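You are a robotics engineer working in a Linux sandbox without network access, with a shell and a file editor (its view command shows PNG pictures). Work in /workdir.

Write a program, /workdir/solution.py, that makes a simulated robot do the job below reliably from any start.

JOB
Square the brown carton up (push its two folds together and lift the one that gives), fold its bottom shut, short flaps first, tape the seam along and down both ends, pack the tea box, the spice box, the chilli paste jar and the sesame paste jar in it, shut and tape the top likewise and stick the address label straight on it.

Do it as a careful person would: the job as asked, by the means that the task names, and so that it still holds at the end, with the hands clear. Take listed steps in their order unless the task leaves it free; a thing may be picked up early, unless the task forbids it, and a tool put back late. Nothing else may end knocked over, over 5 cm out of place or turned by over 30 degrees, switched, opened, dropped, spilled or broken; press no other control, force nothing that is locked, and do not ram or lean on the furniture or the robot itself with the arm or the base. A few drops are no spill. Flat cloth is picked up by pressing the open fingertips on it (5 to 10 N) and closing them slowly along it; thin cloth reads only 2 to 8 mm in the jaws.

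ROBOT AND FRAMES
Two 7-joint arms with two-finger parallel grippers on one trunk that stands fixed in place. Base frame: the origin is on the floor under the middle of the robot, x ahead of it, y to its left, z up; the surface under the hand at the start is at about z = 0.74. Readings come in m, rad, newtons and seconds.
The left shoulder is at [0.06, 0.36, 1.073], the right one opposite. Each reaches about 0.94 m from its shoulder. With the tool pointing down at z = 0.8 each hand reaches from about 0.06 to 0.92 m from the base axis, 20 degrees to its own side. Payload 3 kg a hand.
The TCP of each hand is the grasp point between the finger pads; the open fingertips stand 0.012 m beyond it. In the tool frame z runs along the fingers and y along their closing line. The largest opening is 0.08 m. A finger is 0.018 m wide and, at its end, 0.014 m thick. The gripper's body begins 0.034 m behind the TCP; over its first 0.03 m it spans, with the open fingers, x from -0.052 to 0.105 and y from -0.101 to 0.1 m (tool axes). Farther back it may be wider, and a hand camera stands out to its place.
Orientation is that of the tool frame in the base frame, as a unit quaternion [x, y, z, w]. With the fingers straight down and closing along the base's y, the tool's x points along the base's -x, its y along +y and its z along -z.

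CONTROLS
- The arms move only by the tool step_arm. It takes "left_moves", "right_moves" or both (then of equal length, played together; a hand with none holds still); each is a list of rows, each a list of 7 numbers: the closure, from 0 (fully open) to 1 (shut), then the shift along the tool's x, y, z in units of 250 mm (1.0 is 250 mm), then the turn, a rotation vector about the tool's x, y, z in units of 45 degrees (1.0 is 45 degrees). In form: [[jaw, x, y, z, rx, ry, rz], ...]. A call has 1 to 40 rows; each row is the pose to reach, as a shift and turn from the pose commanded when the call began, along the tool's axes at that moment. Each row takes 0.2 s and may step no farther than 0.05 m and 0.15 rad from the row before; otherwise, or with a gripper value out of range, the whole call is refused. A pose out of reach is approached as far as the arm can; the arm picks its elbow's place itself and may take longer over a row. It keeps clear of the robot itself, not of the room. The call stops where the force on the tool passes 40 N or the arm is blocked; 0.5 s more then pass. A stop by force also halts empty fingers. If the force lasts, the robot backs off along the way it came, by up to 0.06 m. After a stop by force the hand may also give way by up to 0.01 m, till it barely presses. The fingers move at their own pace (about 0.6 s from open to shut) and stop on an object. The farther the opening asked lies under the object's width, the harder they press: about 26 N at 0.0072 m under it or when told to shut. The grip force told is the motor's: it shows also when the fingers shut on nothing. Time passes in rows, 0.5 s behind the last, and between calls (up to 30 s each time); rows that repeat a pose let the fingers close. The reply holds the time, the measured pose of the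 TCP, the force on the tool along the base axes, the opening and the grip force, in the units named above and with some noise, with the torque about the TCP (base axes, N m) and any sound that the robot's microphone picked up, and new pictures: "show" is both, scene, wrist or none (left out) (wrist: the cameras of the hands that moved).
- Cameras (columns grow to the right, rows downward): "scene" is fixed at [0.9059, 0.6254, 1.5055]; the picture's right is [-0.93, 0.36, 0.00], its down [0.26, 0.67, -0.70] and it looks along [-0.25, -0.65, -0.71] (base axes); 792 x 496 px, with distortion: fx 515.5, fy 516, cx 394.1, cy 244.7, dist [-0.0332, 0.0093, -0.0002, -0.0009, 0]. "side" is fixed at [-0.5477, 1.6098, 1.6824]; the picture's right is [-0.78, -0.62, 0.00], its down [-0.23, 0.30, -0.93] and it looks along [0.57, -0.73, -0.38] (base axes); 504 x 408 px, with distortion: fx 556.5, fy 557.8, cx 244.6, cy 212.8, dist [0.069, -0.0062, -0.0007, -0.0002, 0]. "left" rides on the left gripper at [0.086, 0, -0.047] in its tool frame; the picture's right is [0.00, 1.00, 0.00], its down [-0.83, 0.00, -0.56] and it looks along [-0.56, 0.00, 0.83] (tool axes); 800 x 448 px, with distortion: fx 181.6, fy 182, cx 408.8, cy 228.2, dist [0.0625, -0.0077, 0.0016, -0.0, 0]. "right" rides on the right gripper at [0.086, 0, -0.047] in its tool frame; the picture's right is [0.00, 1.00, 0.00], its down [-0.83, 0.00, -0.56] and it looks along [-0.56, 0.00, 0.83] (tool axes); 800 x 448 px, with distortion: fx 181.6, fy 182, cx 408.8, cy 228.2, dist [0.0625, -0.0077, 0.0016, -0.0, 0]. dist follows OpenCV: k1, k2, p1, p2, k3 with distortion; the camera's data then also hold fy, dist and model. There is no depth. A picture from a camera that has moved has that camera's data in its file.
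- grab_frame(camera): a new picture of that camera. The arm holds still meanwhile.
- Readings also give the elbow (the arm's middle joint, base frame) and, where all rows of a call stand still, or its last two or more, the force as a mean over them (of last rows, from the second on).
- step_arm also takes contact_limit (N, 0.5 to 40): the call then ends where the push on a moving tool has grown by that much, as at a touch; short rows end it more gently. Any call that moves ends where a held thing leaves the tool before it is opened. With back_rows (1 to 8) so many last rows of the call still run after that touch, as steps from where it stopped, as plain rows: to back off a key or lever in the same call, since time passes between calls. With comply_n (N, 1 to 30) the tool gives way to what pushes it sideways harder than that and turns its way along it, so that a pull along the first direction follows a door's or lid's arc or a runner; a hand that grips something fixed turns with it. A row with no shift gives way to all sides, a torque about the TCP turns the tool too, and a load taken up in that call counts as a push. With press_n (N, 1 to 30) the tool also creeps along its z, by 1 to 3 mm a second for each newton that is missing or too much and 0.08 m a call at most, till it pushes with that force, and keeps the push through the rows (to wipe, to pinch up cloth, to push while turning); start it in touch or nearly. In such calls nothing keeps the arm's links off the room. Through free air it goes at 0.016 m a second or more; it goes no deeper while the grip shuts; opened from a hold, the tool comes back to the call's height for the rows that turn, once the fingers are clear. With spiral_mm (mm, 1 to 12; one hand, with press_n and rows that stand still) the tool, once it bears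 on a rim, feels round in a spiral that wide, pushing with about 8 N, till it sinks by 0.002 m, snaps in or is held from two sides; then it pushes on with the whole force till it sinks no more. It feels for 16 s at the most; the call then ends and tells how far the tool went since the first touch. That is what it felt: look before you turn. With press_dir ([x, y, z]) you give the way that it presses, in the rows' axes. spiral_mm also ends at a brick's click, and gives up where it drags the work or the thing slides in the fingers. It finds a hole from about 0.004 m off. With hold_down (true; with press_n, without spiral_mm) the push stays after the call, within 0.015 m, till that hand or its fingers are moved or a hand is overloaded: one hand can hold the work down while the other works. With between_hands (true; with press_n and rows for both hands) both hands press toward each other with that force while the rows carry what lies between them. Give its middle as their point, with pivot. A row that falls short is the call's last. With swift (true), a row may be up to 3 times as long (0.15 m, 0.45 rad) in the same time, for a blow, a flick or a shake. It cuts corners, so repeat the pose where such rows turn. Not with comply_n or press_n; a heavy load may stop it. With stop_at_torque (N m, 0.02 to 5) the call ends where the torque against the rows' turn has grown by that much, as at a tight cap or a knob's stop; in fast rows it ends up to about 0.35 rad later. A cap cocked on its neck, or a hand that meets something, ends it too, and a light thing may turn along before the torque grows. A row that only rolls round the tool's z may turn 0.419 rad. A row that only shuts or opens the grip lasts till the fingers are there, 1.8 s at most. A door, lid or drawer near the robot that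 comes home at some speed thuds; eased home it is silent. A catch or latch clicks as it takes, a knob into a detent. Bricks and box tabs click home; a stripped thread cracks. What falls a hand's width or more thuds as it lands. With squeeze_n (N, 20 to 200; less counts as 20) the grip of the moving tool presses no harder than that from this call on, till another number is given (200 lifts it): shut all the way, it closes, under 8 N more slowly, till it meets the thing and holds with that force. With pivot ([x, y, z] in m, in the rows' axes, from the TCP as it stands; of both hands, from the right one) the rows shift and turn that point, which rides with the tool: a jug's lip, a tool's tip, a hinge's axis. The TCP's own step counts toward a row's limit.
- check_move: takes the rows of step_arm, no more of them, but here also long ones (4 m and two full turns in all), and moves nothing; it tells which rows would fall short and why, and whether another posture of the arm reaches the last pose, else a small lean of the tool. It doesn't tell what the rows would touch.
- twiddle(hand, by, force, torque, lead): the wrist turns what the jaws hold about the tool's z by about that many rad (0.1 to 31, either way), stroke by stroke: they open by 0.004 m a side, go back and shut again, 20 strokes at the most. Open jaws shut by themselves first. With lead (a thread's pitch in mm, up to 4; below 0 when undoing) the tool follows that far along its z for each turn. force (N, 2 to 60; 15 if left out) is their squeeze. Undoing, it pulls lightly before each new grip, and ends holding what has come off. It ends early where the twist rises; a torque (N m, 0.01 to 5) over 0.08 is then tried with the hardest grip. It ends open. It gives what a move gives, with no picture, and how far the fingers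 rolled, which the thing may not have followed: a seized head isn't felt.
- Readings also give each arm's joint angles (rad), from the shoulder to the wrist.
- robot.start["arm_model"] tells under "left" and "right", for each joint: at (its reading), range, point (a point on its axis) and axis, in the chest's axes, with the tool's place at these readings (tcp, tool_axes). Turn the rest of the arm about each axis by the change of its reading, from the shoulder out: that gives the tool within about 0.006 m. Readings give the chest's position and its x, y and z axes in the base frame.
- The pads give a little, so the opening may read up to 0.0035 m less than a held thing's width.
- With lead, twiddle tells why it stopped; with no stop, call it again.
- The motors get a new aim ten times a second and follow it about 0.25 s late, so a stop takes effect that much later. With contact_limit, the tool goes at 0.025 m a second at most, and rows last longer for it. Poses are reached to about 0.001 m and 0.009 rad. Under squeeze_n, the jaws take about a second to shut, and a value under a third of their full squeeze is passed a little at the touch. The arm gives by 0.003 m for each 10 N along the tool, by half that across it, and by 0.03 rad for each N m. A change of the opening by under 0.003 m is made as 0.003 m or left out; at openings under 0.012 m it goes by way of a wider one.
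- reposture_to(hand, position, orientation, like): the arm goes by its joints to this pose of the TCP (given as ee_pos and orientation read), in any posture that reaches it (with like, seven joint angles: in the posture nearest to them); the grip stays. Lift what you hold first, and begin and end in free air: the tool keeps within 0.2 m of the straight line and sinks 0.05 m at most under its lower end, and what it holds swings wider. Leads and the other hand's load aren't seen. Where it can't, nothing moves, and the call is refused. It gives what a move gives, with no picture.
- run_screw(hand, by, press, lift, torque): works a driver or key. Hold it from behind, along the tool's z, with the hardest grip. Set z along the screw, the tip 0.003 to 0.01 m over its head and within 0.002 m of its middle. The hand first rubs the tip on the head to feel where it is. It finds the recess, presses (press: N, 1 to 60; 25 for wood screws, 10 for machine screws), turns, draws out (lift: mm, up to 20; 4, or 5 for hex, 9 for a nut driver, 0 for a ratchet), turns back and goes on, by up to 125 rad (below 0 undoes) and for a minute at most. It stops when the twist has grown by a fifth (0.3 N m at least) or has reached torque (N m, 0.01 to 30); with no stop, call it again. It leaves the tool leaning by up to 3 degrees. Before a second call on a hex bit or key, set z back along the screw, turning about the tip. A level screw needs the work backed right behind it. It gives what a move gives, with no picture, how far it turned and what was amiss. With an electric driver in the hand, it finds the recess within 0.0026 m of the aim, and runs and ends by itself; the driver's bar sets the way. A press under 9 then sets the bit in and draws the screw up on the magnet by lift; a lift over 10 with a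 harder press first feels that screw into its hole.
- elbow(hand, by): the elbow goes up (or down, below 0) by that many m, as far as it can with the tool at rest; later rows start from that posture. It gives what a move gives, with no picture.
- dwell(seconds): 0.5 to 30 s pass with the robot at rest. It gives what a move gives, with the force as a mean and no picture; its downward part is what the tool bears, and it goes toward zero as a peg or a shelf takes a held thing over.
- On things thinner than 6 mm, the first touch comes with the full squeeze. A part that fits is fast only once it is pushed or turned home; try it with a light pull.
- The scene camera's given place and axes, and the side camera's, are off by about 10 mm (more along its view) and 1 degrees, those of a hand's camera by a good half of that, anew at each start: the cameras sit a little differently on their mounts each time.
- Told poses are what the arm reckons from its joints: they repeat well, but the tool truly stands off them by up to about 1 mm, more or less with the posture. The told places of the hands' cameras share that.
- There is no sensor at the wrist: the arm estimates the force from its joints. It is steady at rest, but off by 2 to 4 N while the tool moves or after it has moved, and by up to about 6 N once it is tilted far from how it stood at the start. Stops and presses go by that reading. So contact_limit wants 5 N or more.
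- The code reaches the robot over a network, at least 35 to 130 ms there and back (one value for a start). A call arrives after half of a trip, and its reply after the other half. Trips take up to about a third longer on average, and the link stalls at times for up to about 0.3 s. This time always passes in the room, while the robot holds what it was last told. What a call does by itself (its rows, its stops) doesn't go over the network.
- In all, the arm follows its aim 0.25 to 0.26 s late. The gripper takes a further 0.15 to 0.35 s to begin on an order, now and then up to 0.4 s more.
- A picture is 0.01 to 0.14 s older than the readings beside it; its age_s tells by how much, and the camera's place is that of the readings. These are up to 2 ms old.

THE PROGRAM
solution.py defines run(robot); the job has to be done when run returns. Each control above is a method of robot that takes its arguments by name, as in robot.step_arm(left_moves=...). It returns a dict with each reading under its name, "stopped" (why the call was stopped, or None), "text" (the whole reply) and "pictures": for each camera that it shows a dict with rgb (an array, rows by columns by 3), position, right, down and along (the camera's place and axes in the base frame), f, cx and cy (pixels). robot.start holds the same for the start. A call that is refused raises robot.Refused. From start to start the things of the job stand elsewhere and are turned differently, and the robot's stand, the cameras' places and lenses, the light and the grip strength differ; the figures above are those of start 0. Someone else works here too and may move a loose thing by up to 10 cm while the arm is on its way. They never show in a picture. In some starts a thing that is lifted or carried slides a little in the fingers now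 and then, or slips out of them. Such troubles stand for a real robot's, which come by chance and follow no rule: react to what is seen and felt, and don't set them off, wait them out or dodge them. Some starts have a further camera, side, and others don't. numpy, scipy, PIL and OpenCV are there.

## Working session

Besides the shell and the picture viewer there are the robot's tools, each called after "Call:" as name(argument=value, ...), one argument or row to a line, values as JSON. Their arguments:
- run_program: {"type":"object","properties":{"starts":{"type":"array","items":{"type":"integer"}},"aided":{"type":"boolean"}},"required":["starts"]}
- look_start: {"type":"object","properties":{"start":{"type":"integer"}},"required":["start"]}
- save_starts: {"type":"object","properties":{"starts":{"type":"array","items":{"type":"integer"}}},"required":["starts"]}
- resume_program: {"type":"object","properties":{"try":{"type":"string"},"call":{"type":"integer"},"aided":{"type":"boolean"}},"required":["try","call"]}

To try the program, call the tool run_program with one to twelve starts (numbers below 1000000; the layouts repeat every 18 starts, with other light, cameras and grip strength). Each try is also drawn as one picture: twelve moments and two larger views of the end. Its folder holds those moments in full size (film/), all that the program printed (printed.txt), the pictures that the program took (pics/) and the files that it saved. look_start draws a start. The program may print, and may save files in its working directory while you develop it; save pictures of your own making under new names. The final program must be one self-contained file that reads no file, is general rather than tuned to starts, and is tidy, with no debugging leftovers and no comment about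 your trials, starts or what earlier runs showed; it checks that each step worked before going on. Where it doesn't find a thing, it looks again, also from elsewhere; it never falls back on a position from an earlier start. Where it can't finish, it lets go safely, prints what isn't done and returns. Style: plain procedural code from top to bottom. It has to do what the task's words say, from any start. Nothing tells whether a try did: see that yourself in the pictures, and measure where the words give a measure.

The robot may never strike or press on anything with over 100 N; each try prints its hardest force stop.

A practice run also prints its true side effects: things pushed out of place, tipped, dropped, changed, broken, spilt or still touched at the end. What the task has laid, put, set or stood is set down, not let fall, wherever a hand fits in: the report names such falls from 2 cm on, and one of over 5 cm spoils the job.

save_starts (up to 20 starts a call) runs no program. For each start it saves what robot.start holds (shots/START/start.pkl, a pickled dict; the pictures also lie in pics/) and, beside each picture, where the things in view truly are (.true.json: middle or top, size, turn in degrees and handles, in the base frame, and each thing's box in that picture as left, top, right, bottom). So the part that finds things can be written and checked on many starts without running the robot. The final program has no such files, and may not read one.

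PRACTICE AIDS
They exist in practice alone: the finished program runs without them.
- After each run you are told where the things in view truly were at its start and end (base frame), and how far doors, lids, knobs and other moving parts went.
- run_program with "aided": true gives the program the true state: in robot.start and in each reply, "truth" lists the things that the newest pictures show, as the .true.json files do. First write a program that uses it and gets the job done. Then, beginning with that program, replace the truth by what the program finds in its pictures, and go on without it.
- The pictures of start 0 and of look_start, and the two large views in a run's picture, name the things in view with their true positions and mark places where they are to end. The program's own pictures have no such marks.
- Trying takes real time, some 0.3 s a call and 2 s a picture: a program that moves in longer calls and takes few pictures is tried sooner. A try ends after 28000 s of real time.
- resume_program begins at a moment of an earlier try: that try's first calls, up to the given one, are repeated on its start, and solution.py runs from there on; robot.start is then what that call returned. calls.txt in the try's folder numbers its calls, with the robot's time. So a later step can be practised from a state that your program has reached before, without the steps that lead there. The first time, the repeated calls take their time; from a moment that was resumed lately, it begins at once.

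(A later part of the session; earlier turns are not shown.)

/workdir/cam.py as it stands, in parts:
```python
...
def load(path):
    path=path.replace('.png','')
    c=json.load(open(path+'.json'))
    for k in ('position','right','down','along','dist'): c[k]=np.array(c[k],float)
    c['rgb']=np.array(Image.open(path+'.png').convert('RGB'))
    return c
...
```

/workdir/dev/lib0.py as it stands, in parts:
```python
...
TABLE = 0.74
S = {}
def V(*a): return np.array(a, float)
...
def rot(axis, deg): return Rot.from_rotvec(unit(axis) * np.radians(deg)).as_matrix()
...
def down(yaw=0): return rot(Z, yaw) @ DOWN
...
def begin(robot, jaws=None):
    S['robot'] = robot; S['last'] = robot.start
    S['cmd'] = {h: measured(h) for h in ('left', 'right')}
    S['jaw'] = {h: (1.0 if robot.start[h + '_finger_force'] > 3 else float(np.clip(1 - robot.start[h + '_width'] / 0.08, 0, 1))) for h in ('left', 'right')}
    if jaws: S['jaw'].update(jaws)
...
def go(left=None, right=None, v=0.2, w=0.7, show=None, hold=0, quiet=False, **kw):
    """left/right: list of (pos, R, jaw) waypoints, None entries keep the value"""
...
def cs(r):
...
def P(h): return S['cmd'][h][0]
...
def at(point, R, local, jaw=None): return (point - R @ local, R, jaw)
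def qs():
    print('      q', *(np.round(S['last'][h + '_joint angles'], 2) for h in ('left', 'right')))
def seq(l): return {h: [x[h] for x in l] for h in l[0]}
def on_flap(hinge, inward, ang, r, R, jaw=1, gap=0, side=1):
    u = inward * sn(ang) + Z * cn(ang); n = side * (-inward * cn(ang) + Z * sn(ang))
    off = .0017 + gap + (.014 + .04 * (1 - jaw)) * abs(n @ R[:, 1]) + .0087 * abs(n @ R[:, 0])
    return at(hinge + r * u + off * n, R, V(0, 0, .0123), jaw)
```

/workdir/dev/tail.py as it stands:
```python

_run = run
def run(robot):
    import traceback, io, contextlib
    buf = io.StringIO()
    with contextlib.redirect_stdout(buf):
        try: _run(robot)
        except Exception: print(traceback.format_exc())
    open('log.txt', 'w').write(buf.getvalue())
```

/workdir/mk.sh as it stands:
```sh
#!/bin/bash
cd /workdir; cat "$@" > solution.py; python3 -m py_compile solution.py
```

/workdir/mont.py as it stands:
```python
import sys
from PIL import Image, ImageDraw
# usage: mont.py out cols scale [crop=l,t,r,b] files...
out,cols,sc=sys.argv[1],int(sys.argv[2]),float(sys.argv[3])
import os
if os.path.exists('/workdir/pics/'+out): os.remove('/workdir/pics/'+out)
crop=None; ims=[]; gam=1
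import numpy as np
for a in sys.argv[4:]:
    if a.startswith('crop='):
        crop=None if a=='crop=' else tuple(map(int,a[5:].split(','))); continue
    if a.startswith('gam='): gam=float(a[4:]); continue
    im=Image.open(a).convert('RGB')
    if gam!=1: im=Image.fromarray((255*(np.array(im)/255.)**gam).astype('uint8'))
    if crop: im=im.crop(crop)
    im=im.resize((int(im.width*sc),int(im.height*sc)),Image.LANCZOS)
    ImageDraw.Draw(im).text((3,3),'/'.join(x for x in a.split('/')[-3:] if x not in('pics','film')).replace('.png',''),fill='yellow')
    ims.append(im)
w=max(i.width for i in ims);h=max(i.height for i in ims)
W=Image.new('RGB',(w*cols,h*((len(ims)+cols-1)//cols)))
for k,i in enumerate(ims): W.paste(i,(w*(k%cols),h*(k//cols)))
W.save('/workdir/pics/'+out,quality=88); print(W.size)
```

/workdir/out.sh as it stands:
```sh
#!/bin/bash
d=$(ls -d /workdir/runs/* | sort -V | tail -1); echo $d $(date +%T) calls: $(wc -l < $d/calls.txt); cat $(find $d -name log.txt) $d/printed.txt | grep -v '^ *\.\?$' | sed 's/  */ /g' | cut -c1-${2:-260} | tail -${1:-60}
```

```bash
cd /workdir && ./out.sh
```

```text
/workdir/runs/013_start8 06:18:58 calls: 53
[1] l: [601 157 933] e[1 3 2] a0 F[1 6 6] w0 r: [601 5 933] e[ 1 -1 2] a0 F[ 0 -5 2] w0 
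 C[0.524, 0.08, 0.866] y-89.0 t90 I[0.601, 0.081, 0.911] bbf=0 fbf=1 rbf=90 lbf=91 ltf=0 ftf=0 rtf=1 btf=1 lw=88 rw=88 bw=92
[2] l: [601 188 964] e[1 0 0] a0 F[ 0 -1 -2] w0 r: [600 -28 965] e[0 0 0] a0 F[ 0 0 -2] w0 
 C[0.523, 0.08, 0.866] y-89.0 t90 I[0.6, 0.081, 0.911] bbf=0 fbf=1 rbf=48 lbf=49 ltf=0 rtf=1 btf=1 ftf=1 lw=88 rw=88 bw=92
[3] l: [601 156 933] e[1 2 2] a0 F[1 5 6] w0 r: [601 4 932] e[ 1 -2 2] a0 F[ 1 -4 2] w0 
 C[0.524, 0.081, 0.866] y-89.0 t90 I[0.6, 0.082, 0.911] bbf=0 fbf=1 rbf=91 lbf=91 ltf=0 ftf=0 rtf=1 btf=1 rw=88 lw=88 bw=92
[1.1, 4.9, 5.5] [0.3, -4.3, 2.0]
[4] l: [600 189 965] e[1 0 0] a0 F[ 1 -1 -1] w0 r: [600 -28 964] e[1 1 0] a0 F[-1 0 -3] w0 
 C[0.523, 0.081, 0.866] y-90.0 t90 I[0.6, 0.082, 0.911] bbf=0 fbf=1 rbf=52 lbf=52 ltf=0 rtf=1 btf=1 ftf=1 rw=88 lw=88 bw=92
[5] l: [ 601 239 1085] e[1 1 0] a0 F[ 2 0 -2] w0 r: [ 601 -78 1084] e[ 1 0 -1] a0 F[-1 -1 -2] w0 
[6] l: [ 685 197 1078] e[-32 17 2] a26 F[2 1 0] w0 r: [ 516 -35 1079] e[ 29 -15 2] a14 F[ 0 2 -2] w0 
 !! ['left hand out of reach, approached as far as the arm can: row 9 (row 9: the arm is stretched; short by 0.004 m and 0.052 rad)']
 q [-0.12 1.08 0.74 0.52 -0.06 2.22 -0.67] [ 0.03 -0.18 0.6 2.4 -0.05 0.4 0.68]
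[7] l: [ 684 195 1077] e[-33 115 31] a25 F[1 2 0] w0 r: [ 509 -6 1071] e[ 22 -86 24] a10 F[-1 0 -2] w0 
 !! ['left hand out of reach, approached as far as the arm can: row 1 (row 1: the arm is stretched; short by 0.029 m and 0.105 rad)']
[8] l: [ 684 193 1075] e[-33 113 99] a25 F[1 2 0] w0 r: [ 504 16 1047] e[ 16 -64 70] a7 F[-1 -1 -1] w0 
 !! ['left hand out of reach, approached as far as the arm can: row 1 (row 1: the arm is stretched; short by 0.037 m and 0.105 rad)']
 q [-0.09 1.11 0.73 0.47 -0.07 2.25 -0.69] [-0.09 -0.04 0.8 2.32 -0.57 0.44 1.18]
[9] l: [ 683 189 1071] e[ -3 109 94] a24 F[1 1 0] w0 r: [ 504 20 1042] e[-13 -60 64] a7 F[-1 -2 -2] w0 
 !! ['left hand out of reach, approached as far as the arm can: row 2 (row 2: the arm is stretched; short by 0.006 m and 0.017 rad)']
 C[0.523, 0.081, 0.866] y-90.0 t90 I[0.6, 0.082, 0.911] bbf=0 fbf=1 rbf=52 lbf=52 ltf=0 ftf=1 rtf=1 btf=1 rw=88 lw=88 bw=92
[10] l: [ 683 188 1070] e[-34 108 94] a24 F[0 2 1] w0 r: [ 500 35 1026] e[ 13 -45 49] a5 F[-1 -2 -2] w0 
 !! ['left hand out of reach, approached as far as the arm can: row 1 (row 1: the arm is stretched; short by 0.036 m and 0.105 rad)']
 C[0.523, 0.081, 0.866] y-90.0 t90 I[0.6, 0.082, 0.911] bbf=0 fbf=1 rbf=52 lbf=52 ltf=0 ftf=1 rtf=1 btf=1 rw=88 lw=88 bw=92
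```

```bash
cd /workdir && python3 -c "
import pickle,numpy as np
for s in (0,8):
    d=pickle.load(open(f'shots/{s}/start.pkl','rb'))
    print(d['arm_model']['left'] if s==0 else d['arm_model']['right'])
print([k for k in d])
for s in range(18):
    d=pickle.load(open(f'shots/{s}/start.pkl','rb'))
    print(s,d['chest position'],np.round(d['chest axes'][0],3),np.round(d['left_ee_pos'],2),np.round(d['right_ee_pos'],2),list(d['pictures']))
"
```

```text
{'at': [-0.00332, -0.02356, -0.00576, 2.27643, 0.00017, 0.88907, -0.0082], 'range': [[-2.86234, 2.86234], [-1.72788, 1.72788], [-2.86234, 2.86234], [0.10472, 3.03687], [-2.86234, 2.86234], [-0.57596, 3.12414], [-3.64774, 2.07694]], 'point': [[0.06, 0.36, 0.0], [0.06, 0.36, 0.0], [0.0526, 0.36, 0.3159], [0.135, 0.3607, 0.3179], [0.4851, 0.3639, 0.1398], [0.4851, 0.3639, 0.1398], [0.5731, 0.3647, 0.0328]], 'axis': [[0.0, 0.0, -1.0], [-0.0034, 1.0, 0.0], [0.0236, 0.0001, -0.9997], [-0.0092, 1.0, -0.0001], [-0.7762, -0.007, 0.6304], [-0.0093, 1.0, -0.0003], [0.0004, 0.0003, 1.0]], 'slides': [False, False, False, False, False, False, False], 'tcp': [0.573, 0.3647, -0.0672], 'tool_axes': [[-1.0, -0.0011, 0.0004], [-0.0011, 1.0, -0.0003], [-0.0004, -0.0003, -1.0]]}
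{'at': [0.03002, -0.2138, 0.08378, 2.36719, 0.02234, 0.9889, 0.09983], 'range': [[-2.86234, 2.86234], [-1.72788, 1.72788], [-2.86234, 2.86234], [0.10472, 3.03687], [-2.86234, 2.86234], [-0.57596, 3.12414], [-3.64774, 2.07694]], 'point': [[0.06, -0.36, 0.0], [0.06, -0.36, 0.0], [-0.007, -0.362, 0.3088], [0.0731, -0.3527, 0.3262], [0.437, -0.3144, 0.1836], [0.437, -0.3144, 0.1836], [0.5244, -0.3056, 0.0764]], 'axis': [[0.0, 0.0, 1.0], [-0.03, 0.9996, 0.0], [-0.212, -0.0064, 0.9772], [-0.1116, 0.9936, -0.0177], [0.8305, 0.0834, -0.5508], [-0.0994, 0.995, 0.0008], [-0.0016, 0.0007, -1.0]], 'slides': [False, False, False, False, False, False, False], 'tcp': [0.5243, -0.3055, -0.0236], 'tool_axes': [[-1.0, 0.0002, 0.0016], [0.0002, 1.0, 0.0007], [-0.0016, 0.0007, -1.0]]}
['stopped', 'text', 't', 'left_ee_pos', 'left_orientation', 'left_wrist_force', 'left_torque', 'left_width', 'left_finger_force', 'left_joint angles', 'left_elbow', 'right_ee_pos', 'right_orientation', 'right_wrist_force', 'right_torque', 'right_width', 'right_finger_force', 'right_joint angles', 'right_elbow', 'chest position', 'chest axes', 'pictures', 'arm_model']
0 [0.0, -0.0001, 1.073] [1. 0. 0.] [0.57 0.36 1.01] [ 0.5  -0.14  1.1 ] ['scene', 'right', 'left', 'side']
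1 [-0.0001, -0.0002, 1.0729] [1. 0. 0.] [0.5  0.26 1.09] [ 0.58 -0.32  1.01] ['scene', 'right', 'left', 'side']
2 [0.0001, 0.0, 1.0731] [1. 0. 0.] [0.56 0.25 1.  ] [ 0.55 -0.25  1.07] ['scene', 'right', 'left', 'side']
3 [-0.0, -0.0, 1.0729] [1. 0. 0.] [0.64 0.19 1.1 ] [ 0.5  -0.33  1.06] ['scene', 'right', 'left', 'side']
4 [-0.0, 0.0001, 1.0729] [1. 0. 0.] [0.58 0.35 1.02] [ 0.5  -0.14  1.03] ['scene', 'right', 'left', 'side']
5 [0.0001, 0.0001, 1.0729] [1. 0. 0.] [0.6  0.21 1.  ] [ 0.62 -0.22  1.11] ['scene', 'right', 'left', 'side']
6 [0.0001, 0.0001, 1.0729] [1. 0. 0.] [0.54 0.35 1.02] [ 0.6  -0.25  1.02] ['scene', 'right', 'left', 'side']
7 [0.0, 0.0, 1.0729] [1. 0. 0.] [0.61 0.3  1.04] [ 0.61 -0.23  1.01] ['scene', 'right', 'left', 'side']
8 [-0.0, 0.0, 1.0728] [1. 0. 0.] [0.52 0.23 1.  ] [ 0.52 -0.31  1.05] ['scene', 'right', 'left', 'side']
9 [-0.0001, -0.0, 1.073] [1. 0. 0.] [0.47 0.32 1.06] [ 0.65 -0.22  1.02] ['scene', 'right', 'left', 'side']
10 [-0.0001, 0.0, 1.0729] [1. 0. 0.] [0.51 0.38 1.06] [ 0.48 -0.07  1.02] ['scene', 'right', 'left', 'side']
11 [-0.0, 0.0001, 1.073] [1. 0. 0.] [0.35 0.66 1.03] [ 0.5  -0.14  1.02] ['scene', 'right', 'left', 'side']
12 [0.0, 0.0, 1.0729] [1. 0. 0.] [0.49 0.15 1.09] [ 0.6  -0.27  1.07] ['scene', 'right', 'left', 'side']
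13 [0.0, 0.0001, 1.0729] [1. 0. 0.] [0.65 0.13 1.01] [ 0.6  -0.35  1.02] ['scene', 'right', 'left', 'side']
14 [0.0, -0.0, 1.0729] [1. 0. 0.] [0.53 0.21 1.08] [ 0.6  -0.2   1.01] ['scene', 'right', 'left', 'side']
15 [0.0, -0.0002, 1.073] [1. 0. 0.] [0.59 0.26 1.05] [ 0.51 -0.17  1.1 ] ['scene', 'right', 'left', 'side']
16 [-0.0001, 0.0001, 1.0729] [1. 0. 0.] [0.49 0.19 1.02] [ 0.58 -0.28  1.1 ] ['scene', 'right', 'left', 'side']
17 [-0.0, -0.0001, 1.0729] [1. 0. 0.] [0.44 0.27 1.08] [ 0.62 -0.15  1.01] ['scene', 'right', 'left', 'side']
```

```bash
cd /workdir && cat > kin.py <<'EOF'
import numpy as np
exec(open('/workdir/dev/lib0.py').read())
LO=np.array([-2.862,-1.728,-2.862,.105,-2.862,-.576,-3.648]); HI=np.array([2.862,1.728,2.862,3.037,2.862,3.124,2.077])
def nrm(v): return v/np.linalg.norm(v,axis=-1,keepdims=True)
def dot(a,b): return (a*b).sum(-1)
def ik(h,p,R):
    """all solutions (n,7) in reading convention, elbows, wrists"""
    if h=='left':
        M=np.diag([1,-1,1.]); p=M@p; R=M@R@M
    sh=V(.06,-.36,1.073); z=R[:,2]
    q7=np.linspace(LO[6],HI[6],116)
    x6=-R[:,0]*np.cos(q7)[:,None]+R[:,1]*np.sin(q7)[:,None]
    a6=np.cross(x6,z)
    w=p-.207*z-.088*x6; d=w-sh; L=np.linalg.norm(d,axis=1); dn=d/L[:,None]
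    l1,l2=np.hypot(.316,.0825),np.hypot(.384,.0825)
    out=[]
    with np.errstate(invalid='ignore'):
        g=np.arccos((l1*l1+l2*l2-L*L)/(2*l1*l2))
        q4=2*np.pi-np.arctan2(.316,.0825)-np.arctan2(.384,.0825)-g
        b=np.arccos((L*L+l2*l2-l1*l1)/(2*L*l2))+np.arctan2(.0825,.384)
        u,v=dot(dn,x6),dn@z
        for s in (1,-1):
            ph=np.arctan2(v,u)+s*np.arccos(np.cos(b)/np.hypot(u,v))
            z5=x6*np.cos(ph)[:,None]+z*np.sin(ph)[:,None]
            q6=(np.pi/2-ph+1.8)%(2*np.pi)-1.8
            a4=nrm(np.cross(dn,z5))
            q5=np.arctan2(dot(np.cross(a4,a6),z5),dot(a4,a6))
            e=w-.384*z5+.0825*np.cross(a4,z5)
            z3=z5*np.cos(q4)[:,None]-np.cross(a4,z5)*np.sin(q4)[:,None]
            for s2 in (1,-1):
                q2=s2*np.arccos(z3[:,2]); q1=np.arctan2(s2*z3[:,1],s2*z3[:,0])
                a2=np.stack([-np.sin(q1),np.cos(q1),0*q1],1)
                q3=np.arctan2(dot(np.cross(a2,a4),z3),dot(a2,a4))
                out.append(np.column_stack([q1,q2,q3,q4,q5,q6,q7,e,w]))
    o=np.vstack(out); o=o[~np.isnan(o).any(1)]
    if h=='left': o[:,[8,11]]*=-1
    return o
def best(h,p,R,zmin=1.0):
    o=ik(h,p,R)
    o=o[o[:,9]>zmin]
    if not len(o): return -9,None
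    lo=LO.copy(); lo[3]=.6
    m=np.minimum(o[:,:7]-lo,HI-o[:,:7]).min(1); i=m.argmax()
    return m[i],o[i]
if __name__=='__main__':
    o=ik('right',V(.6,.006,.931),rot(X,42)@down(0)); q=V(0.16,0.43,0.38,2.,0.97,0.59,-0.31); print(o[np.abs(o[:,:7]-q).sum(1).argmin()])
    o=ik('left',V(.601,.156,.93),rot(X,-42)@down(0)); q=V(-0.55,0.38,0.81,2.19,0.76,0.66,-0.41); print(o[np.abs(o[:,:7]-q).sum(1).argmin()])
    # max tilt by direction of the fingers
    for h in ('right',):
      for p in [(.45,0,.95),(.55,0,.95),(.65,0,.95),(.75,0,.95),(.55,.1,.95),(.65,.1,.95),(.65,-.1,.95),(.75,-.1,.95),(.75,-.2,.95),(.6,0,1.15),(.7,0,1.15),(.9,0,.95),(.35,0,.95)]:
        row=[]
        for az in range(0,360,30):
            t=-5
            while t<90 and best(h,V(*p),rot(rot(Z,az)@Y,-(t+5))@down(60))[0]>.12: t+=5
            row.append(t)
        print(p,row)
EOF
python3 kin.py
```

```text
[ 0.1604  0.4286  0.377   2.0009  0.9748  0.5961 -0.3126  0.2537 -0.2979  1.3285  0.5163 -0.1124  1.1029]
[-0.5547  0.3813  0.8091  2.192   0.7635  0.6695 -0.4121  0.2363  0.399   1.3451  0.5204  0.2683  1.1074]
(0.45, 0, 0.95) [90, 70, 90, 90, 90, 90, 90, 80, 80, 90, 90, 90]
(0.55, 0, 0.95) [90, 65, 90, 90, 90, 90, 60, 50, 50, 90, 90, 90]
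(0.65, 0, 0.95) [90, 65, 90, 90, 90, 55, 30, 25, 30, 50, 90, 90]
(0.75, 0, 0.95) [90, 65, 90, 90, 45, 5, 5, 0, 5, 10, 75, 90]
(0.55, 0.1, 0.95) [90, 70, 90, 90, 90, 90, 40, 30, 30, 45, 90, 90]
(0.65, 0.1, 0.95) [90, 70, 90, 90, 90, 30, 15, 10, 10, 15, 60, 90]
(0.65, -0.1, 0.95) [90, 65, 90, 90, 90, 65, 40, 35, 45, 90, 90, 90]
(0.75, -0.1, 0.95) [90, 70, 90, 90, 70, 20, 15, 15, 15, 40, 90, 90]
(0.75, -0.2, 0.95) [90, 90, 90, 90, 70, 30, 20, 20, 30, 85, 90, 90]
(0.6, 0, 1.15) [90, 80, 90, 90, 90, 90, 25, 20, 25, 45, 90, 90]
(0.7, 0, 1.15) [90, 80, 90, 90, 90, 0, 0, 0, 0, 0, 90, 90]
(0.9, 0, 0.95) [-5, -5, -5, -5, -5, -5, -5, -5, -5, -5, -5, -5]
(0.35, 0, 0.95) [90, 90, 65, 90, 90, 90, 90, 90, 90, 90, 90, 90]
```

```bash
cd /workdir && cat > dev/e4.py <<'EOF'
def run(robot):
    begin(robot)
    c = V(.6, .08, TABLE + .126)
    def lg(a, r=.06, gap=0, t=42):
        return dict(left=on_flap(c + V(.0765,.002,.051), -X, a, r, rot(X,-t) @ down(-90), gap=gap), right=on_flap(c + V(-.0765,-.002,.051), X, a, r, rot(X,t) @ down(90), gap=gap))
    w = lg(0, gap=.02)
    go(left=(w['left'][0] + V(0,.1,.1), w['left'][1]), right=(w['right'][0] + V(0,-.1,.1), w['right'][1])); qs()
    go(**lg(0, .12, .02)); 
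    go(**w); qs()
    for A in (10, 20, 30, 45, 60):
        r = cs(go(**lg(A), v=.03, show='scene', hold=3))
        if r['stopped']: break
    cs(go(**w, show='scene'))
EOF
./mk.sh dev/lib0.py dev/e4.py dev/tail.py
```

```text
(no output)
```

Call:
resume_program(
  try="013_start8",
  call=48,
  aided=true,
)

```text
start 8: the program ran to its end; ended at 157 s after 6 calls; force stops 1, the hardest at 45 N; side effects: none; picture: runs/014_start8/film.png
truly, at the start (base frame, m): brown carton middle [0.624, -0.103, 0.742], turned -83.0 degrees; tea box middle [0.631, 0.087, 0.777], turned 116.0 degrees; brown carton inside top [0.579, -0.108, 0.818], turned -83.0 degrees; spice box middle [0.519, 0.193, 0.775], turned 60.0 degrees; chilli paste jar middle [0.805, 0.118, 0.777], turned 128.0 degrees; sesame paste jar middle [0.616, 0.181, 0.773], turned 35.0 degrees; address label middle [0.892, -0.435, 0.815], turned -74.0 degrees; brown carton back bottom flap middle [0.553, -0.262, 0.751], turned to 0.0 degrees (shut 90.0, open 0.0); brown carton back wall middle [0.641, -0.252, 0.751], turned to 178.0 degrees (shut 90.0, open 0.0); brown carton front bottom flap middle [0.535, -0.113, 0.742], turned to 0.0 degrees (shut 90.0, open 0.0); brown carton back top flap middle [0.729, -0.241, 0.751], turned to 0.0 degrees (shut 90.0, open 0.0); brown carton left bottom flap middle [0.536, -0.083, 0.748], turned to 0.0 degrees (shut 90.0, open 0.0); brown carton left wall middle [0.62, -0.073, 0.748], turned to 2.0 degrees (shut 90.0, open 0.0); red tape gun middle [0.678, -0.526, 0.769], turned -5.0 degrees; brown carton front top flap middle [0.712, -0.093, 0.742], turned to 0.0 degrees (shut 90.0, open 0.0); brown carton left top flap middle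 [0.705, -0.063, 0.748], turned to 0.0 degrees (shut 90.0, open 0.0)
truly, at the end (base frame, m): brown carton middle [0.524, 0.08, 0.866], turned -84.0 degrees; brown carton inside top [0.601, 0.087, 0.911], turned -84.0 degrees; spice box middle [0.503, 0.599, 0.775], turned 0.0 degrees; sesame paste jar middle [0.7, 0.549, 0.773], turned 35.0 degrees; address label middle [0.892, -0.435, 0.815], turned -74.0 degrees; brown carton back bottom flap middle [0.677, 0.091, 0.955], turned to 1.4 degrees (shut 90.0, open 0.0); brown carton front bottom flap middle [0.525, 0.08, 0.955], turned to 1.3 degrees (shut 90.0, open 0.0); brown carton back wall middle [0.678, 0.091, 0.866], turned to 91.7 degrees (shut 90.0, open 0.0); brown carton right bottom flap middle [0.609, 0.009, 0.937], turned to 52.3 degrees (shut 90.0, open 0.0); brown carton left bottom flap middle [0.593, 0.161, 0.937], turned to 52.4 degrees (shut 90.0, open 0.0); brown carton right wall middle [0.612, -0.021, 0.866], turned to 88.3 degrees (shut 90.0, open 0.0); brown carton left wall middle [0.59, 0.192, 0.866], turned to 88.3 degrees (shut 90.0, open 0.0); brown carton front top flap middle [0.525, 0.08, 0.778], turned to 0.5 degrees (shut 90.0, open 0.0); brown carton back top flap middle [0.677, 0.091, 0.778], turned to 0.7 degrees (shut 90.0, open 0.0); brown carton right top flap middle [0.611, -0.021, 0.782], turned to 0.6 degrees (shut 90.0, open 0.0); brown carton left top flap middle [0.59, 0.192, 0.782], turned to 0.0 degrees (shut 90.0, open 0.0)
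truly, parts that move: brown carton back bottom flap turns from 90 (shut) to 0 (open) degrees: 0 at the start, 0 to 4.4 on the way, 1.4 at the end; brown carton back wall turns from 90 (shut) to 0 (open) degrees: 178 at the start, 90.1 to 178 on the way, 91.7 at the end; brown carton front bottom flap turns from 90 (shut) to 0 (open) degrees: 0 at the start, 0 to 4.4 on the way, 1.3 at the end; brown carton back top flap turns from 90 (shut) to 0 (open) degrees: 0 at the start, 0 to 1.1 on the way, 0.7 at the end; brown carton left bottom flap turns from 90 (shut) to 0 (open) degrees: 0 at the start, 0 to 91.5 on the way, 52.4 at the end; brown carton left wall turns from 90 (shut) to 0 (open) degrees: 2 at the start, 2 to 89.9 on the way, 88.3 at the end; brown carton front top flap turns from 90 (shut) to 0 (open) degrees: 0 at the start, 0 to 1.1 on the way, 0.5 at the end; brown carton left top flap turns from 90 (shut) to 0 (open) degrees: 0 at the start, 0 to 0 on the way, 0 at the end
```

```bash
cd /workdir && ./out.sh
```

```text
/workdir/runs/014_start8 06:20:30 calls: 54
[1] l: [ 712 190 1086] e[ 0 -1 0] a0 F[ 2 0 -1] w0 r: [ 487 -30 1086] e[-1 0 0] a0 F[-2 0 -2] w0 
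 q [-0.65 0.5 0.9 1.69 0.39 1.04 -1.6 ] [ 0.14 -0.17 0.37 2.33 1. 0.85 -1.72]
[2] l: [ 712 90 1045] e[ 0 0 -1] a0 F[2 1 0] w0 r: [ 486 70 1046] e[-2 0 0] a0 F[-2 -1 0] w0 
[3] l: [712 90 985] e[ 0 -1 -1] a0 F[2 0 0] w0 r: [486 70 987] e[-2 0 1] a1 F[-2 -1 -2] w0 
 q [-0.43 0.68 0.84 1.72 0.32 0.76 -1.55] [ 0.25 0.18 0.5 2.22 1.1 0.51 -1.78]
[4] l: [689 97 992] e[7 6 4] a1 F[22 4 3] w0 r: [510 70 989] e[-8 1 1] a0 F[-23 -6 3] w0 
 C[0.523, 0.081, 0.866] y-88.0 t90 I[0.6, 0.083, 0.911] fbf=4 bbf=4 rbf=52 lbf=53 ltf=0 ftf=1 btf=1 rtf=1 bw=90 rw=90 lw=90
[5] l: [688 104 994] e[17 14 5] a1 F[ 4 0 -2] w0 r: [513 71 991] e[-15 1 3] a0 F[-4 0 0] w0 stopped in row 3 (left hand): the force on the tool passed its limit a 
 C[0.524, 0.08, 0.866] y-84.0 t90 I[0.601, 0.087, 0.911] fbf=4 bbf=4 rbf=52 lbf=53 ftf=0 ltf=0 btf=1 rtf=1 bw=90 rw=90 lw=90
[6] l: [712 89 985] e[ 0 -1 -1] a0 F[ 2 0 -1] w0 r: [488 70 985] e[ 0 0 -1] a0 F[ 0 2 -3] w0 
 C[0.524, 0.08, 0.866] y-84.0 t90 I[0.601, 0.087, 0.911] bbf=1 fbf=1 rbf=52 lbf=52 ftf=0 ltf=0 btf=1 rtf=1 rw=88 lw=88 bw=92
```

```bash
cd /workdir && cat > dev/e4.py <<'EOF'
def run(robot):
    begin(robot)
    c = V(.6, .08, TABLE + .126)
    def sh(a, r=.04, gap=0):
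        t = np.interp(a, [90, 125], [42, 32]); r = np.interp(a, [90, 135], [.04, .032])
        return dict(left=on_flap(c + V(0,.1065,.047), -Y, a, r, rot(X,-t) @ down(0), gap=gap), right=on_flap(c + V(0,-.1065,.047), Y, a, r, rot(X,t) @ down(0), gap=gap))
    for A in (120, 135):
        cs(go(**seq([sh(a) for a in np.linspace(30, A, 10)]), v=.05, show='scene', hold=3))
        cs(go(**seq([sh(a, gap=.003) for a in np.linspace(A, 40, 6)]), v=.1, show='scene'))
    go(left=(P('left') + V(0,.15,.15),), right=(P('right') + V(0,-.05,.15),))
    # turn by a pinch on the near long flap
    g = lambda a, dz=0, j=1: (c + rot(Z, a) @ V(-.0765, 0, .126 - .015 + dz), down(90 + a), j)
    go(right=[g(0, .05, .5), g(0, 0, .5)])
    cs(go(right=g(0), hold=4, show='scene', squeeze_n=30))
    cs(go(right=[g(a, .001) for a in range(6, 91, 6)], show='scene')); qs()
    cs(go(right=[g(90, 0, .5)] * 4 + [g(90, .05, .5)], show='scene'))
    def lg(a, r=.05, gap=0, t=30):
        return dict(left=on_flap(c + V(0,.0765,.051), -Y, a, r, rot(X,-t) @ down(-90), gap=gap, jaw=.3), right=on_flap(c + V(0,-.0765,.051), Y, a, r, rot(X,t) @ down(90), gap=gap, jaw=.3))
    go(**seq([lg(0, .12, .02), lg(0, .055, .02)]))
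    for A in (10, 25, 45, 60):
        r = cs(go(**lg(A), v=.03, show='scene', hold=2))
        if r['stopped']: break
EOF
./mk.sh dev/lib0.py dev/e4.py dev/tail.py
```

```text
(no output)
```

Call:
resume_program(
  try="012_start8",
  call=42,
  aided=true,
)

```text
start 8: the program ran to its end; ended at 153 s after 12 calls; force stops 1, the hardest at 40 N; side effects: order back bottom is still touched; order front bottom is still touched; picture: runs/015_start8/film.png
truly, at the start (base frame, m): brown carton middle [0.624, -0.103, 0.742], turned -83.0 degrees; tea box middle [0.631, 0.087, 0.777], turned 116.0 degrees; brown carton inside top [0.579, -0.108, 0.818], turned -83.0 degrees; spice box middle [0.519, 0.193, 0.775], turned 60.0 degrees; chilli paste jar middle [0.805, 0.118, 0.777], turned 128.0 degrees; sesame paste jar middle [0.616, 0.181, 0.773], turned 35.0 degrees; address label middle [0.892, -0.435, 0.815], turned -74.0 degrees; brown carton back bottom flap middle [0.553, -0.262, 0.751], turned to 0.0 degrees (shut 90.0, open 0.0); brown carton back wall middle [0.641, -0.252, 0.751], turned to 178.0 degrees (shut 90.0, open 0.0); brown carton front bottom flap middle [0.535, -0.113, 0.742], turned to 0.0 degrees (shut 90.0, open 0.0); brown carton back top flap middle [0.729, -0.241, 0.751], turned to 0.0 degrees (shut 90.0, open 0.0); brown carton left bottom flap middle [0.536, -0.083, 0.748], turned to 0.0 degrees (shut 90.0, open 0.0); brown carton left wall middle [0.62, -0.073, 0.748], turned to 2.0 degrees (shut 90.0, open 0.0); red tape gun middle [0.678, -0.526, 0.769], turned -5.0 degrees; brown carton front top flap middle [0.712, -0.093, 0.742], turned to 0.0 degrees (shut 90.0, open 0.0); brown carton left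 top flap middle [0.705, -0.063, 0.748], turned to 0.0 degrees (shut 90.0, open 0.0)
truly, at the end (base frame, m): brown carton middle [0.604, 0.003, 0.866], turned 0.0 degrees; brown carton inside top [0.604, 0.08, 0.911], turned 0.0 degrees; sesame paste jar middle [0.7, 0.549, 0.773], turned 35.0 degrees; address label middle [0.892, -0.435, 0.815], turned -74.0 degrees; brown carton front bottom flap middle [0.604, 0.008, 0.955], turned to 6.7 degrees (shut 90.0, open 0.0); brown carton back bottom flap middle [0.604, 0.153, 0.955], turned to 6.3 degrees (shut 90.0, open 0.0); brown carton back wall middle [0.604, 0.157, 0.866], turned to 90.2 degrees (shut 90.0, open 0.0); brown carton right bottom flap middle [0.676, 0.08, 0.929], turned to 66.3 degrees (shut 90.0, open 0.0); brown carton left bottom flap middle [0.533, 0.08, 0.927], turned to 68.6 degrees (shut 90.0, open 0.0); brown carton right wall middle [0.711, 0.08, 0.866], turned to 89.8 degrees (shut 90.0, open 0.0); brown carton left wall middle [0.497, 0.08, 0.866], turned to 89.8 degrees (shut 90.0, open 0.0); brown carton front top flap middle [0.604, 0.004, 0.778], turned to 0.9 degrees (shut 90.0, open 0.0); brown carton back top flap middle [0.604, 0.156, 0.778], turned to 0.6 degrees (shut 90.0, open 0.0); brown carton right top flap middle [0.711, 0.08, 0.782], turned to 0.6 degrees (shut 90.0, open 0.0); brown carton left top flap middle [0.498, 0.08, 0.782], turned to 0.0 degrees (shut 90.0, open 0.0); carton leaflet middle [0.969, -0.089, 0.873], turned -86.0 degrees
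truly, parts that move: brown carton back bottom flap turns from 90 (shut) to 0 (open) degrees: 0 at the start, 0 to 6.5 on the way, 6.3 at the end; brown carton back wall turns from 90 (shut) to 0 (open) degrees: 178 at the start, 90.2 to 178 on the way, 90.2 at the end; brown carton front bottom flap turns from 90 (shut) to 0 (open) degrees: 0 at the start, -0.1 to 6.9 on the way, 6.7 at the end; brown carton back top flap turns from 90 (shut) to 0 (open) degrees: 0 at the start, 0 to 1.2 on the way, 0.6 at the end; brown carton left bottom flap turns from 90 (shut) to 0 (open) degrees: 0 at the start, 0 to 130.1 on the way, 68.6 at the end; brown carton left wall turns from 90 (shut) to 0 (open) degrees: 2 at the start, 2 to 89.8 on the way, 89.8 at the end; brown carton front top flap turns from 90 (shut) to 0 (open) degrees: 0 at the start, 0 to 1 on the way, 0.9 at the end; brown carton left top flap turns from 90 (shut) to 0 (open) degrees: 0 at the start, 0 to 0 on the way, 0 at the end
```

```bash
cd /workdir && ./out.sh; ls runs/015*/pics/*scene.png
```

```text
/workdir/runs/015_start8 06:22:19 calls: 54
[1] l: [601 157 922] e[1 1 4] a1 F[3 2 9] w0 r: [601 4 922] e[1 0 4] a0 F[-2 -1 7] w0 
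 C[0.524, 0.08, 0.866] y-89.0 t90 I[0.601, 0.081, 0.911] bbf=0 rbf=110 lbf=112 fbf=2 ltf=0 ftf=0 rtf=1 btf=1 lw=88 rw=88 bw=92
[2] l: [601 174 958] e[1 0 1] a0 F[ 2 -1 -1] w0 r: [601 -14 956] e[ 1 0 -1] a0 F[-1 1 -4] w0 
 C[0.523, 0.079, 0.866] y-89.0 t90 I[0.6, 0.08, 0.911] bbf=0 fbf=1 rbf=57 lbf=58 ltf=0 rtf=1 btf=1 ftf=1 rw=88 lw=88 bw=92
[3] l: [601 159 914] e[1 0 3] a0 F[ 1 -1 8] w0 r: [600 2 914] e[0 1 2] a0 F[-1 2 4] w0 
 C[0.523, 0.078, 0.866] y-89.0 t90 I[0.6, 0.079, 0.911] bbf=0 rbf=126 lbf=130 fbf=2 ltf=0 btf=0 rtf=1 ftf=1 lw=89 rw=89 bw=91
[4] l: [600 175 957] e[0 1 0] a0 F[ 1 -1 -1] w0 r: [600 -13 957] e[0 1 0] a0 F[-1 -1 -2] w0 
 C[0.523, 0.076, 0.866] y-89.0 t90 I[0.599, 0.078, 0.911] bbf=0 fbf=2 rbf=66 lbf=69 ltf=0 btf=0 rtf=1 ftf=1 lw=89 rw=89 bw=91
[5] l: [ 600 325 1107] e[0 1 0] a0 F[ 3 0 -2] w0 r: [ 600 -64 1106] e[ 0 1 -1] a0 F[-1 1 -1] w0 
[6] r: [523 80 977] e[0 1 0] a0 F[-2 1 0] w40 
[7] r: [524 80 977] e[0 0 0] a0 F[-2 0 0] w3 
 C[0.524, 0.076, 0.866] y-90.0 t90 I[0.6, 0.077, 0.911] fbf=-0 bbf=0 rbf=66 lbf=69 ltf=0 btf=0 ftf=1 rtf=1 lw=87 rw=87 bw=93
[8] r: [600 4 978] e[0 0 0] a0 F[-2 1 -1] w3 
 C[0.604, 0.003, 0.867] y0.0 t90 I[0.604, 0.08, 0.912] fbf=-0 bbf=0 rbf=66 lbf=69 ltf=0 btf=0 ftf=1 rtf=1 lw=87 rw=87 bw=93
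 q [-0.82 0.02 0.66 2.03 0.74 1.32 -0.43] [ 0.07 0.48 0.6 1.76 -0.31 1.01 -2.36]
[9] r: [ 600 3 1027] e[0 0 0] a0 F[ 0 -1 -1] w40 
 C[0.604, 0.003, 0.866] y0.0 t90 I[0.604, 0.079, 0.911] fbf=-0 bbf=0 rbf=66 lbf=69 ltf=0 btf=0 ftf=1 rtf=1 lw=87 rw=87 bw=93
[10] l: [600 192 983] e[0 0 0] a0 F[3 0 0] w56 r: [600 -32 982] e[0 0 0] a0 F[-1 1 -2] w56 
[11] l: [602 167 980] e[2 5 1] a0 F[ 1 11 2] w56 r: [602 -6 979] e[ 2 -3 0] a0 F[ 0 -10 1] w56 
 C[0.604, 0.003, 0.866] y0.0 t90 I[0.604, 0.08, 0.911] bbf=6 rbf=66 lbf=69 fbf=7 btf=0 ltf=0 ftf=1 rtf=1 bw=90 lw=90 rw=90
[12] l: [606 167 980] e[ 6 19 4] a1 F[1 4 0] w56 r: [607 -6 978] e[ 7 -18 2] a1 F[ 0 -5 -1] w56 stopped in row 5 (right hand): the force on the tool passed its limit 
 C[0.604, 0.003, 0.866] y0.0 t90 I[0.604, 0.08, 0.911] bbf=6 rbf=66 lbf=69 fbf=7 ltf=0 ftf=1 btf=1 rtf=1 bw=90 rw=90 lw=90
runs/015_start8/pics/069_scene.png
runs/015_start8/pics/070_scene.png
runs/015_start8/pics/071_scene.png
runs/015_start8/pics/072_scene.png
runs/015_start8/pics/073_scene.png
runs/015_start8/pics/076_scene.png
runs/015_start8/pics/077_scene.png
runs/015_start8/pics/078_scene.png
runs/015_start8/pics/080_scene.png
runs/015_start8/pics/081_scene.png
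```

```bash
cd /workdir && cat >> dev/lib0.py <<'EOF'
def ft(h):
    r = S['last']; print('      FT', r[h + '_wrist_force'], r[h + '_torque'], r[h + '_finger_force'], r[h + '_width'])
def others(r):
    for t in r['truth']:
        if not t['name'].startswith(('brown carton', 'tea', 'spice', 'chilli', 'sesame', 'address', 'carton leaf')): print('     ', {k: v for k, v in t.items() if k != 'box'})
    return r
EOF
cat > dev/e4.py <<'EOF'
def run(robot):
    begin(robot)
    c = V(.604, .079, TABLE + .126)
    T = V(0, 0, .0123)
    RL = rot(X, -12) @ down(-90)
    lg = lambda s, a, r, gap=0, t=55, dx=0: on_flap(c + V(dx, s * .0765, .051), -s * Y, a, r, rot(X, -s * t) @ down(-90 * s), gap=gap)
    go(right=[(P('right') + V(0, -.1, .02), lg(-1, 0, .07)[1], 1), lg(-1, 0, .069, .02)], squeeze_n=200)
    hp = c + V(0, .01, .047)
    go(left=at(hp - RL[:, 2] * .11, RL, T, 0))
    cs(go(left=at(hp, RL, T, 0), v=.06, show='both', hold=2))
    rr = lambda a: np.interp(a, [0, 45, 90], [.069, .055, .05])
    for A in ([0, 5, 10], [15, 20, 30], [40, 50, 60], [70, 80, 90]):
        r = cs(go(right=[lg(-1, a, rr(a)) for a in A], v=.05, show='scene', hold=2))
        if r['stopped']: return
    go(left=[at(hp - RL[:, 2] * .11, RL, T, 0), lg(1, 0, .13, .02), lg(1, 0, .069, .02)])
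    for A in ([0, 5, 10, 15, 20, 30], [40, 50, 60, 70, 80, 90]):
        r = cs(go(left=[lg(1, a, rr(a)) for a in A], v=.05, show='scene', hold=2))
        if r['stopped']: return
    cs(go(left=[lg(1, a, .05, .005) for a in (70, 50, 30)] + [lg(1, 0, .15)], right=[lg(-1, a, .05, .005) for a in (70, 50, 30)] + [lg(-1, 0, .15)], v=.1, show='scene'))
    G = rot(Z, -5); g = V(.678, -.526, .769) + G @ V(-.05, -.017, 0)
    go(right=[(g + V(0, 0, .2), down(-5), 0), (g + V(0, 0, .05), None, .3)])
    others(go(right=(g,), v=.06, show='both')); ft('right')
    go(right=(g, None, 1), hold=5); ft('right')
    others(go(right=(g + V(0, 0, .1),), v=.06, show='both', hold=4)); ft('right')
EOF
./mk.sh dev/lib0.py dev/e4.py dev/tail.py
```

```text
(no output)
```

Call:
resume_program(
  try="015_start8",
  call=51,
  aided=true,
)

```text
start 8: the program ran to its end; ended at 183 s after 15 calls; force stops 0; side effects: none; picture: runs/016_start8/film.png
truly, at the start (base frame, m): brown carton middle [0.624, -0.103, 0.742], turned -83.0 degrees; tea box middle [0.631, 0.087, 0.777], turned 116.0 degrees; brown carton inside top [0.579, -0.108, 0.818], turned -83.0 degrees; spice box middle [0.519, 0.193, 0.775], turned 60.0 degrees; chilli paste jar middle [0.805, 0.118, 0.777], turned 128.0 degrees; sesame paste jar middle [0.616, 0.181, 0.773], turned 35.0 degrees; address label middle [0.892, -0.435, 0.815], turned -74.0 degrees; brown carton back bottom flap middle [0.553, -0.262, 0.751], turned to 0.0 degrees (shut 90.0, open 0.0); brown carton back wall middle [0.641, -0.252, 0.751], turned to 178.0 degrees (shut 90.0, open 0.0); brown carton front bottom flap middle [0.535, -0.113, 0.742], turned to 0.0 degrees (shut 90.0, open 0.0); brown carton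 back top flap middle [0.729, -0.241, 0.751], turned to 0.0 degrees (shut 90.0, open 0.0); brown carton left bottom flap middle [0.536, -0.083, 0.748], turned to 0.0 degrees (shut 90.0, open 0.0); brown carton left wall middle [0.62, -0.073, 0.748], turned to 2.0 degrees (shut 90.0, open 0.0); red tape gun middle [0.678, -0.526, 0.769], turned -5.0 degrees; brown carton front top flap middle [0.712, -0.093, 0.742], turned to 0.0 degrees (shut 90.0, open 0.0); brown carton left top flap middle [0.705, -0.063, 0.748], turned to 0.0 degrees (shut 90.0, open 0.0)
truly, at the end (base frame, m): brown carton middle [0.609, -0.057, 0.866], turned 0.0 degrees; brown carton inside top [0.608, 0.02, 0.911], turned 0.0 degrees; sesame paste jar middle [0.7, 0.549, 0.773], turned 35.0 degrees; address label middle [0.892, -0.435, 0.815], turned -74.0 degrees; red tape gun middle [0.677, -0.525, 0.769], turned -4.0 degrees; brown carton back bottom flap middle [0.614, 0.095, 0.955], turned to 1.8 degrees (shut 90.0, open 0.0); brown carton back wall middle [0.614, 0.097, 0.866], turned to 92.5 degrees (shut 90.0, open 0.0); brown carton left bottom flap middle [0.543, 0.018, 0.914], turned to 88.7 degrees (shut 90.0, open 0.0); brown carton right bottom flap middle [0.68, 0.022, 0.917], turned to 84.9 degrees (shut 90.0, open 0.0); brown carton front bottom flap middle [0.609, -0.028, 0.942], turned to 49.4 degrees (shut 90.0, open 0.0); brown carton right wall middle [0.718, 0.02, 0.866], turned to 87.5 degrees (shut 90.0, open 0.0); brown carton back top flap middle [0.614, 0.097, 0.778], turned to -0.9 degrees (shut 90.0, open 0.0); label feeder middle [0.917, -0.428, 0.777], turned -74.0 degrees; brown carton left top flap middle [0.505, 0.019, 0.782], turned to 0.0 degrees (shut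 90.0, open 0.0); brown carton right top flap middle [0.718, 0.02, 0.782], turned to 0.6 degrees (shut 90.0, open 0.0); brown carton front top flap middle [0.609, -0.056, 0.778], turned to 1.4 degrees (shut 90.0, open 0.0)
truly, parts that move: brown carton back bottom flap turns from 90 (shut) to 0 (open) degrees: 0 at the start, -0.1 to 6 on the way, 1.8 at the end; brown carton back wall turns from 90 (shut) to 0 (open) degrees: 178 at the start, 90.7 to 178 on the way, 92.5 at the end; brown carton front bottom flap turns from 90 (shut) to 0 (open) degrees: 0 at the start, -0.1 to 90.3 on the way, 49.4 at the end; brown carton back top flap turns from 90 (shut) to 0 (open) degrees: 0 at the start, -1 to 4.9 on the way, -0.9 at the end; brown carton left bottom flap turns from 90 (shut) to 0 (open) degrees: 0 at the start, 0 to 130.1 on the way, 88.7 at the end; brown carton left wall turns from 90 (shut) to 0 (open) degrees: 2 at the start, 2 to 89.3 on the way, 87.5 at the end; brown carton front top flap turns from 90 (shut) to 0 (open) degrees: 0 at the start, 0 to 12.6 on the way, 1.4 at the end; brown carton left top flap turns from 90 (shut) to 0 (open) degrees: 0 at the start, 0 to 0 on the way, 0 at the end
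```

```bash
cd /workdir && ./out.sh; ls runs/016*/pics/*.png | xargs -n1 basename | tr '\n' ' '
```

```text
/workdir/runs/016_start8 06:24:54 calls: 66
[1] r: [604 -33 993] e[0 1 0] a0 F[-1 0 -2] w0 
[2] l: [ 604 115 1032] e[0 1 0] a0 F[0 2 1] w80 
[3] l: [605 91 926] e[1 0 1] a0 F[3 0 5] w80 
 C[0.606, 0.0, 0.866] y0.0 t90 I[0.606, 0.077, 0.911] fbf=-0 bbf=-0 lbf=92 rbf=92 btf=0 ltf=0 ftf=1 rtf=1 lw=87 rw=87 bw=93
[4] r: [605 -3 990] e[ 1 -1 0] a0 F[-1 -3 -2] w0 
 C[0.606, 0.001, 0.867] y0.0 t90 I[0.606, 0.078, 0.911] bbf=-0 fbf=9 lbf=93 rbf=93 ltf=0 btf=1 ftf=1 rtf=1 lw=87 rw=87 bw=93
[5] r: [605 18 978] e[ 1 -2 1] a0 F[-2 -5 0] w0 
 C[0.608, 0.011, 0.867] y1.0 t90 I[0.607, 0.088, 0.911] fbf=21 bbf=4 rbf=92 lbf=93 ltf=0 ftf=1 rtf=1 btf=5 lw=87 rw=87 bw=93
[6] r: [605 36 959] e[1 0 3] a0 F[2 0 6] w0 
 C[0.608, 0.008, 0.866] y1.0 t90 I[0.607, 0.085, 0.911] bbf=3 fbf=52 lbf=92 rbf=92 ltf=0 rtf=1 btf=3 ftf=4 lw=87 rw=87 bw=93
[7] r: [605 43 940] e[1 1 7] a0 F[-2 0 13] w0 
 C[0.608, 0.007, 0.866] y1.0 t90 I[0.607, 0.084, 0.911] bbf=2 fbf=80 lbf=93 rbf=93 ltf=0 rtf=1 btf=2 ftf=4 lw=87 rw=87 bw=93
[8] l: [604 193 993] e[0 0 0] a0 F[2 0 1] w20 
[9] l: [604 138 978] e[1 1 1] a0 F[ 1 3 -1] w0 
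 C[0.608, -0.017, 0.863] y1.0 t84 I[0.607, 0.055, 0.915] bbf=6 fbf=90 lbf=90 rbf=90 btf=-1 ltf=0 rtf=1 ftf=13 lw=87 rw=87 bw=93
[10] l: [605 117 933] e[1 2 0] a0 F[1 4 0] w0 
 C[0.61, -0.046, 0.864] y1.0 t83 I[0.608, 0.024, 0.918] bbf=2 fbf=82 rbf=89 lbf=90 btf=-1 rtf=1 ftf=8 lw=87 rw=87 bw=93
[11] l: [ 604 172 1074] e[0 0 0] a0 F[ 3 -1 -2] w0 r: [ 604 -14 1073] e[ 0 0 -1] a0 F[-2 1 -3] w0 
 C[0.609, -0.057, 0.866] y0.0 t90 I[0.608, 0.02, 0.911] bbf=2 fbf=49 rbf=85 lbf=89 btf=-1 ltf=0 ftf=1 rtf=1 lw=88 rw=88 bw=92
[12] r: [ 629 -538 820] e[2 0 1] a0 F[ 0 -1 1] w56 
[13] r: [ 629 -538 769] e[3 0 0] a0 F[-1 1 -1] w56 
 {'name': 'red tape gun', 'centre': [0.678, -0.526, 0.769], 'size': [0.307, 0.125, 0.058], 'yaw': -5.0, 'tilt': 0, 'foot_top_z': [0.74, 0.798], 'handles': [[0.583, -0.534, 0.769]]}
 {'name': 'label feeder', 'centre': [0.917, -0.428, 0.777], 'size': [0.12, 0.118, 0.075], 'yaw': -74.0, 'tilt': 0, 'foot_top_z': [0.74, 0.815]}
 FT [-1.1, 0.7, -1.1] [-0.15, -0.15, -0.01] 0.2 0.0557
[14] r: [ 629 -538 768] e[ 2 0 -1] a0 F[-2 0 0] w22 
 FT [-2.2, 0.4, 0.0] [-0.13, 0.08, -0.07] 33.8 0.022
[15] r: [ 630 -538 817] e[ 3 1 -52] a0 F[ 0 -2 0] w0 stopped in row 5 (right hand): the held thing left the tool; the comma 
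 {'name': 'red tape gun', 'centre': [0.677, -0.525, 0.769], 'size': [0.307, 0.125, 0.058], 'yaw': -4.0, 'tilt': 0, 'foot_top_z': [0.74, 0.798], 'handles': [[0.583, -0.536, 0.769]]}
 {'name': 'label feeder', 'centre': [0.917, -0.428, 0.777], 'size': [0.12, 0.118, 0.075], 'yaw': -74.0, 'tilt': 0, 'foot_top_z': [0.74, 0.815]}
 FT [0.2, -2.5, 0.4] [0.18, -0.05, -0.15] 26.6 0.0
082_scene.png 085_left.png 085_scene.png 086_scene.png 087_scene.png 088_scene.png 089_scene.png 091_scene.png 092_scene.png 093_scene.png 095_right.png 095_scene.png 097_right.png 097_scene.png 
```

```bash
cd /workdir && d=runs/016_start8/pics; python3 mont.py a.jpg 3 0.7 $d/085_scene.png $d/089_scene.png $d/092_scene.png $d/095_scene.png $d/095_right.png $d/097_right.png; ls runs/016_start8/film
```

```text
(1680, 694)
00_119s.png
01_127s.png
02_144s.png
03_146s.png
04_156s.png
05_159s.png
06_161s.png
07_168s.png
08_171s.png
09_174s.png
10_183s.png
11_183s.png
```

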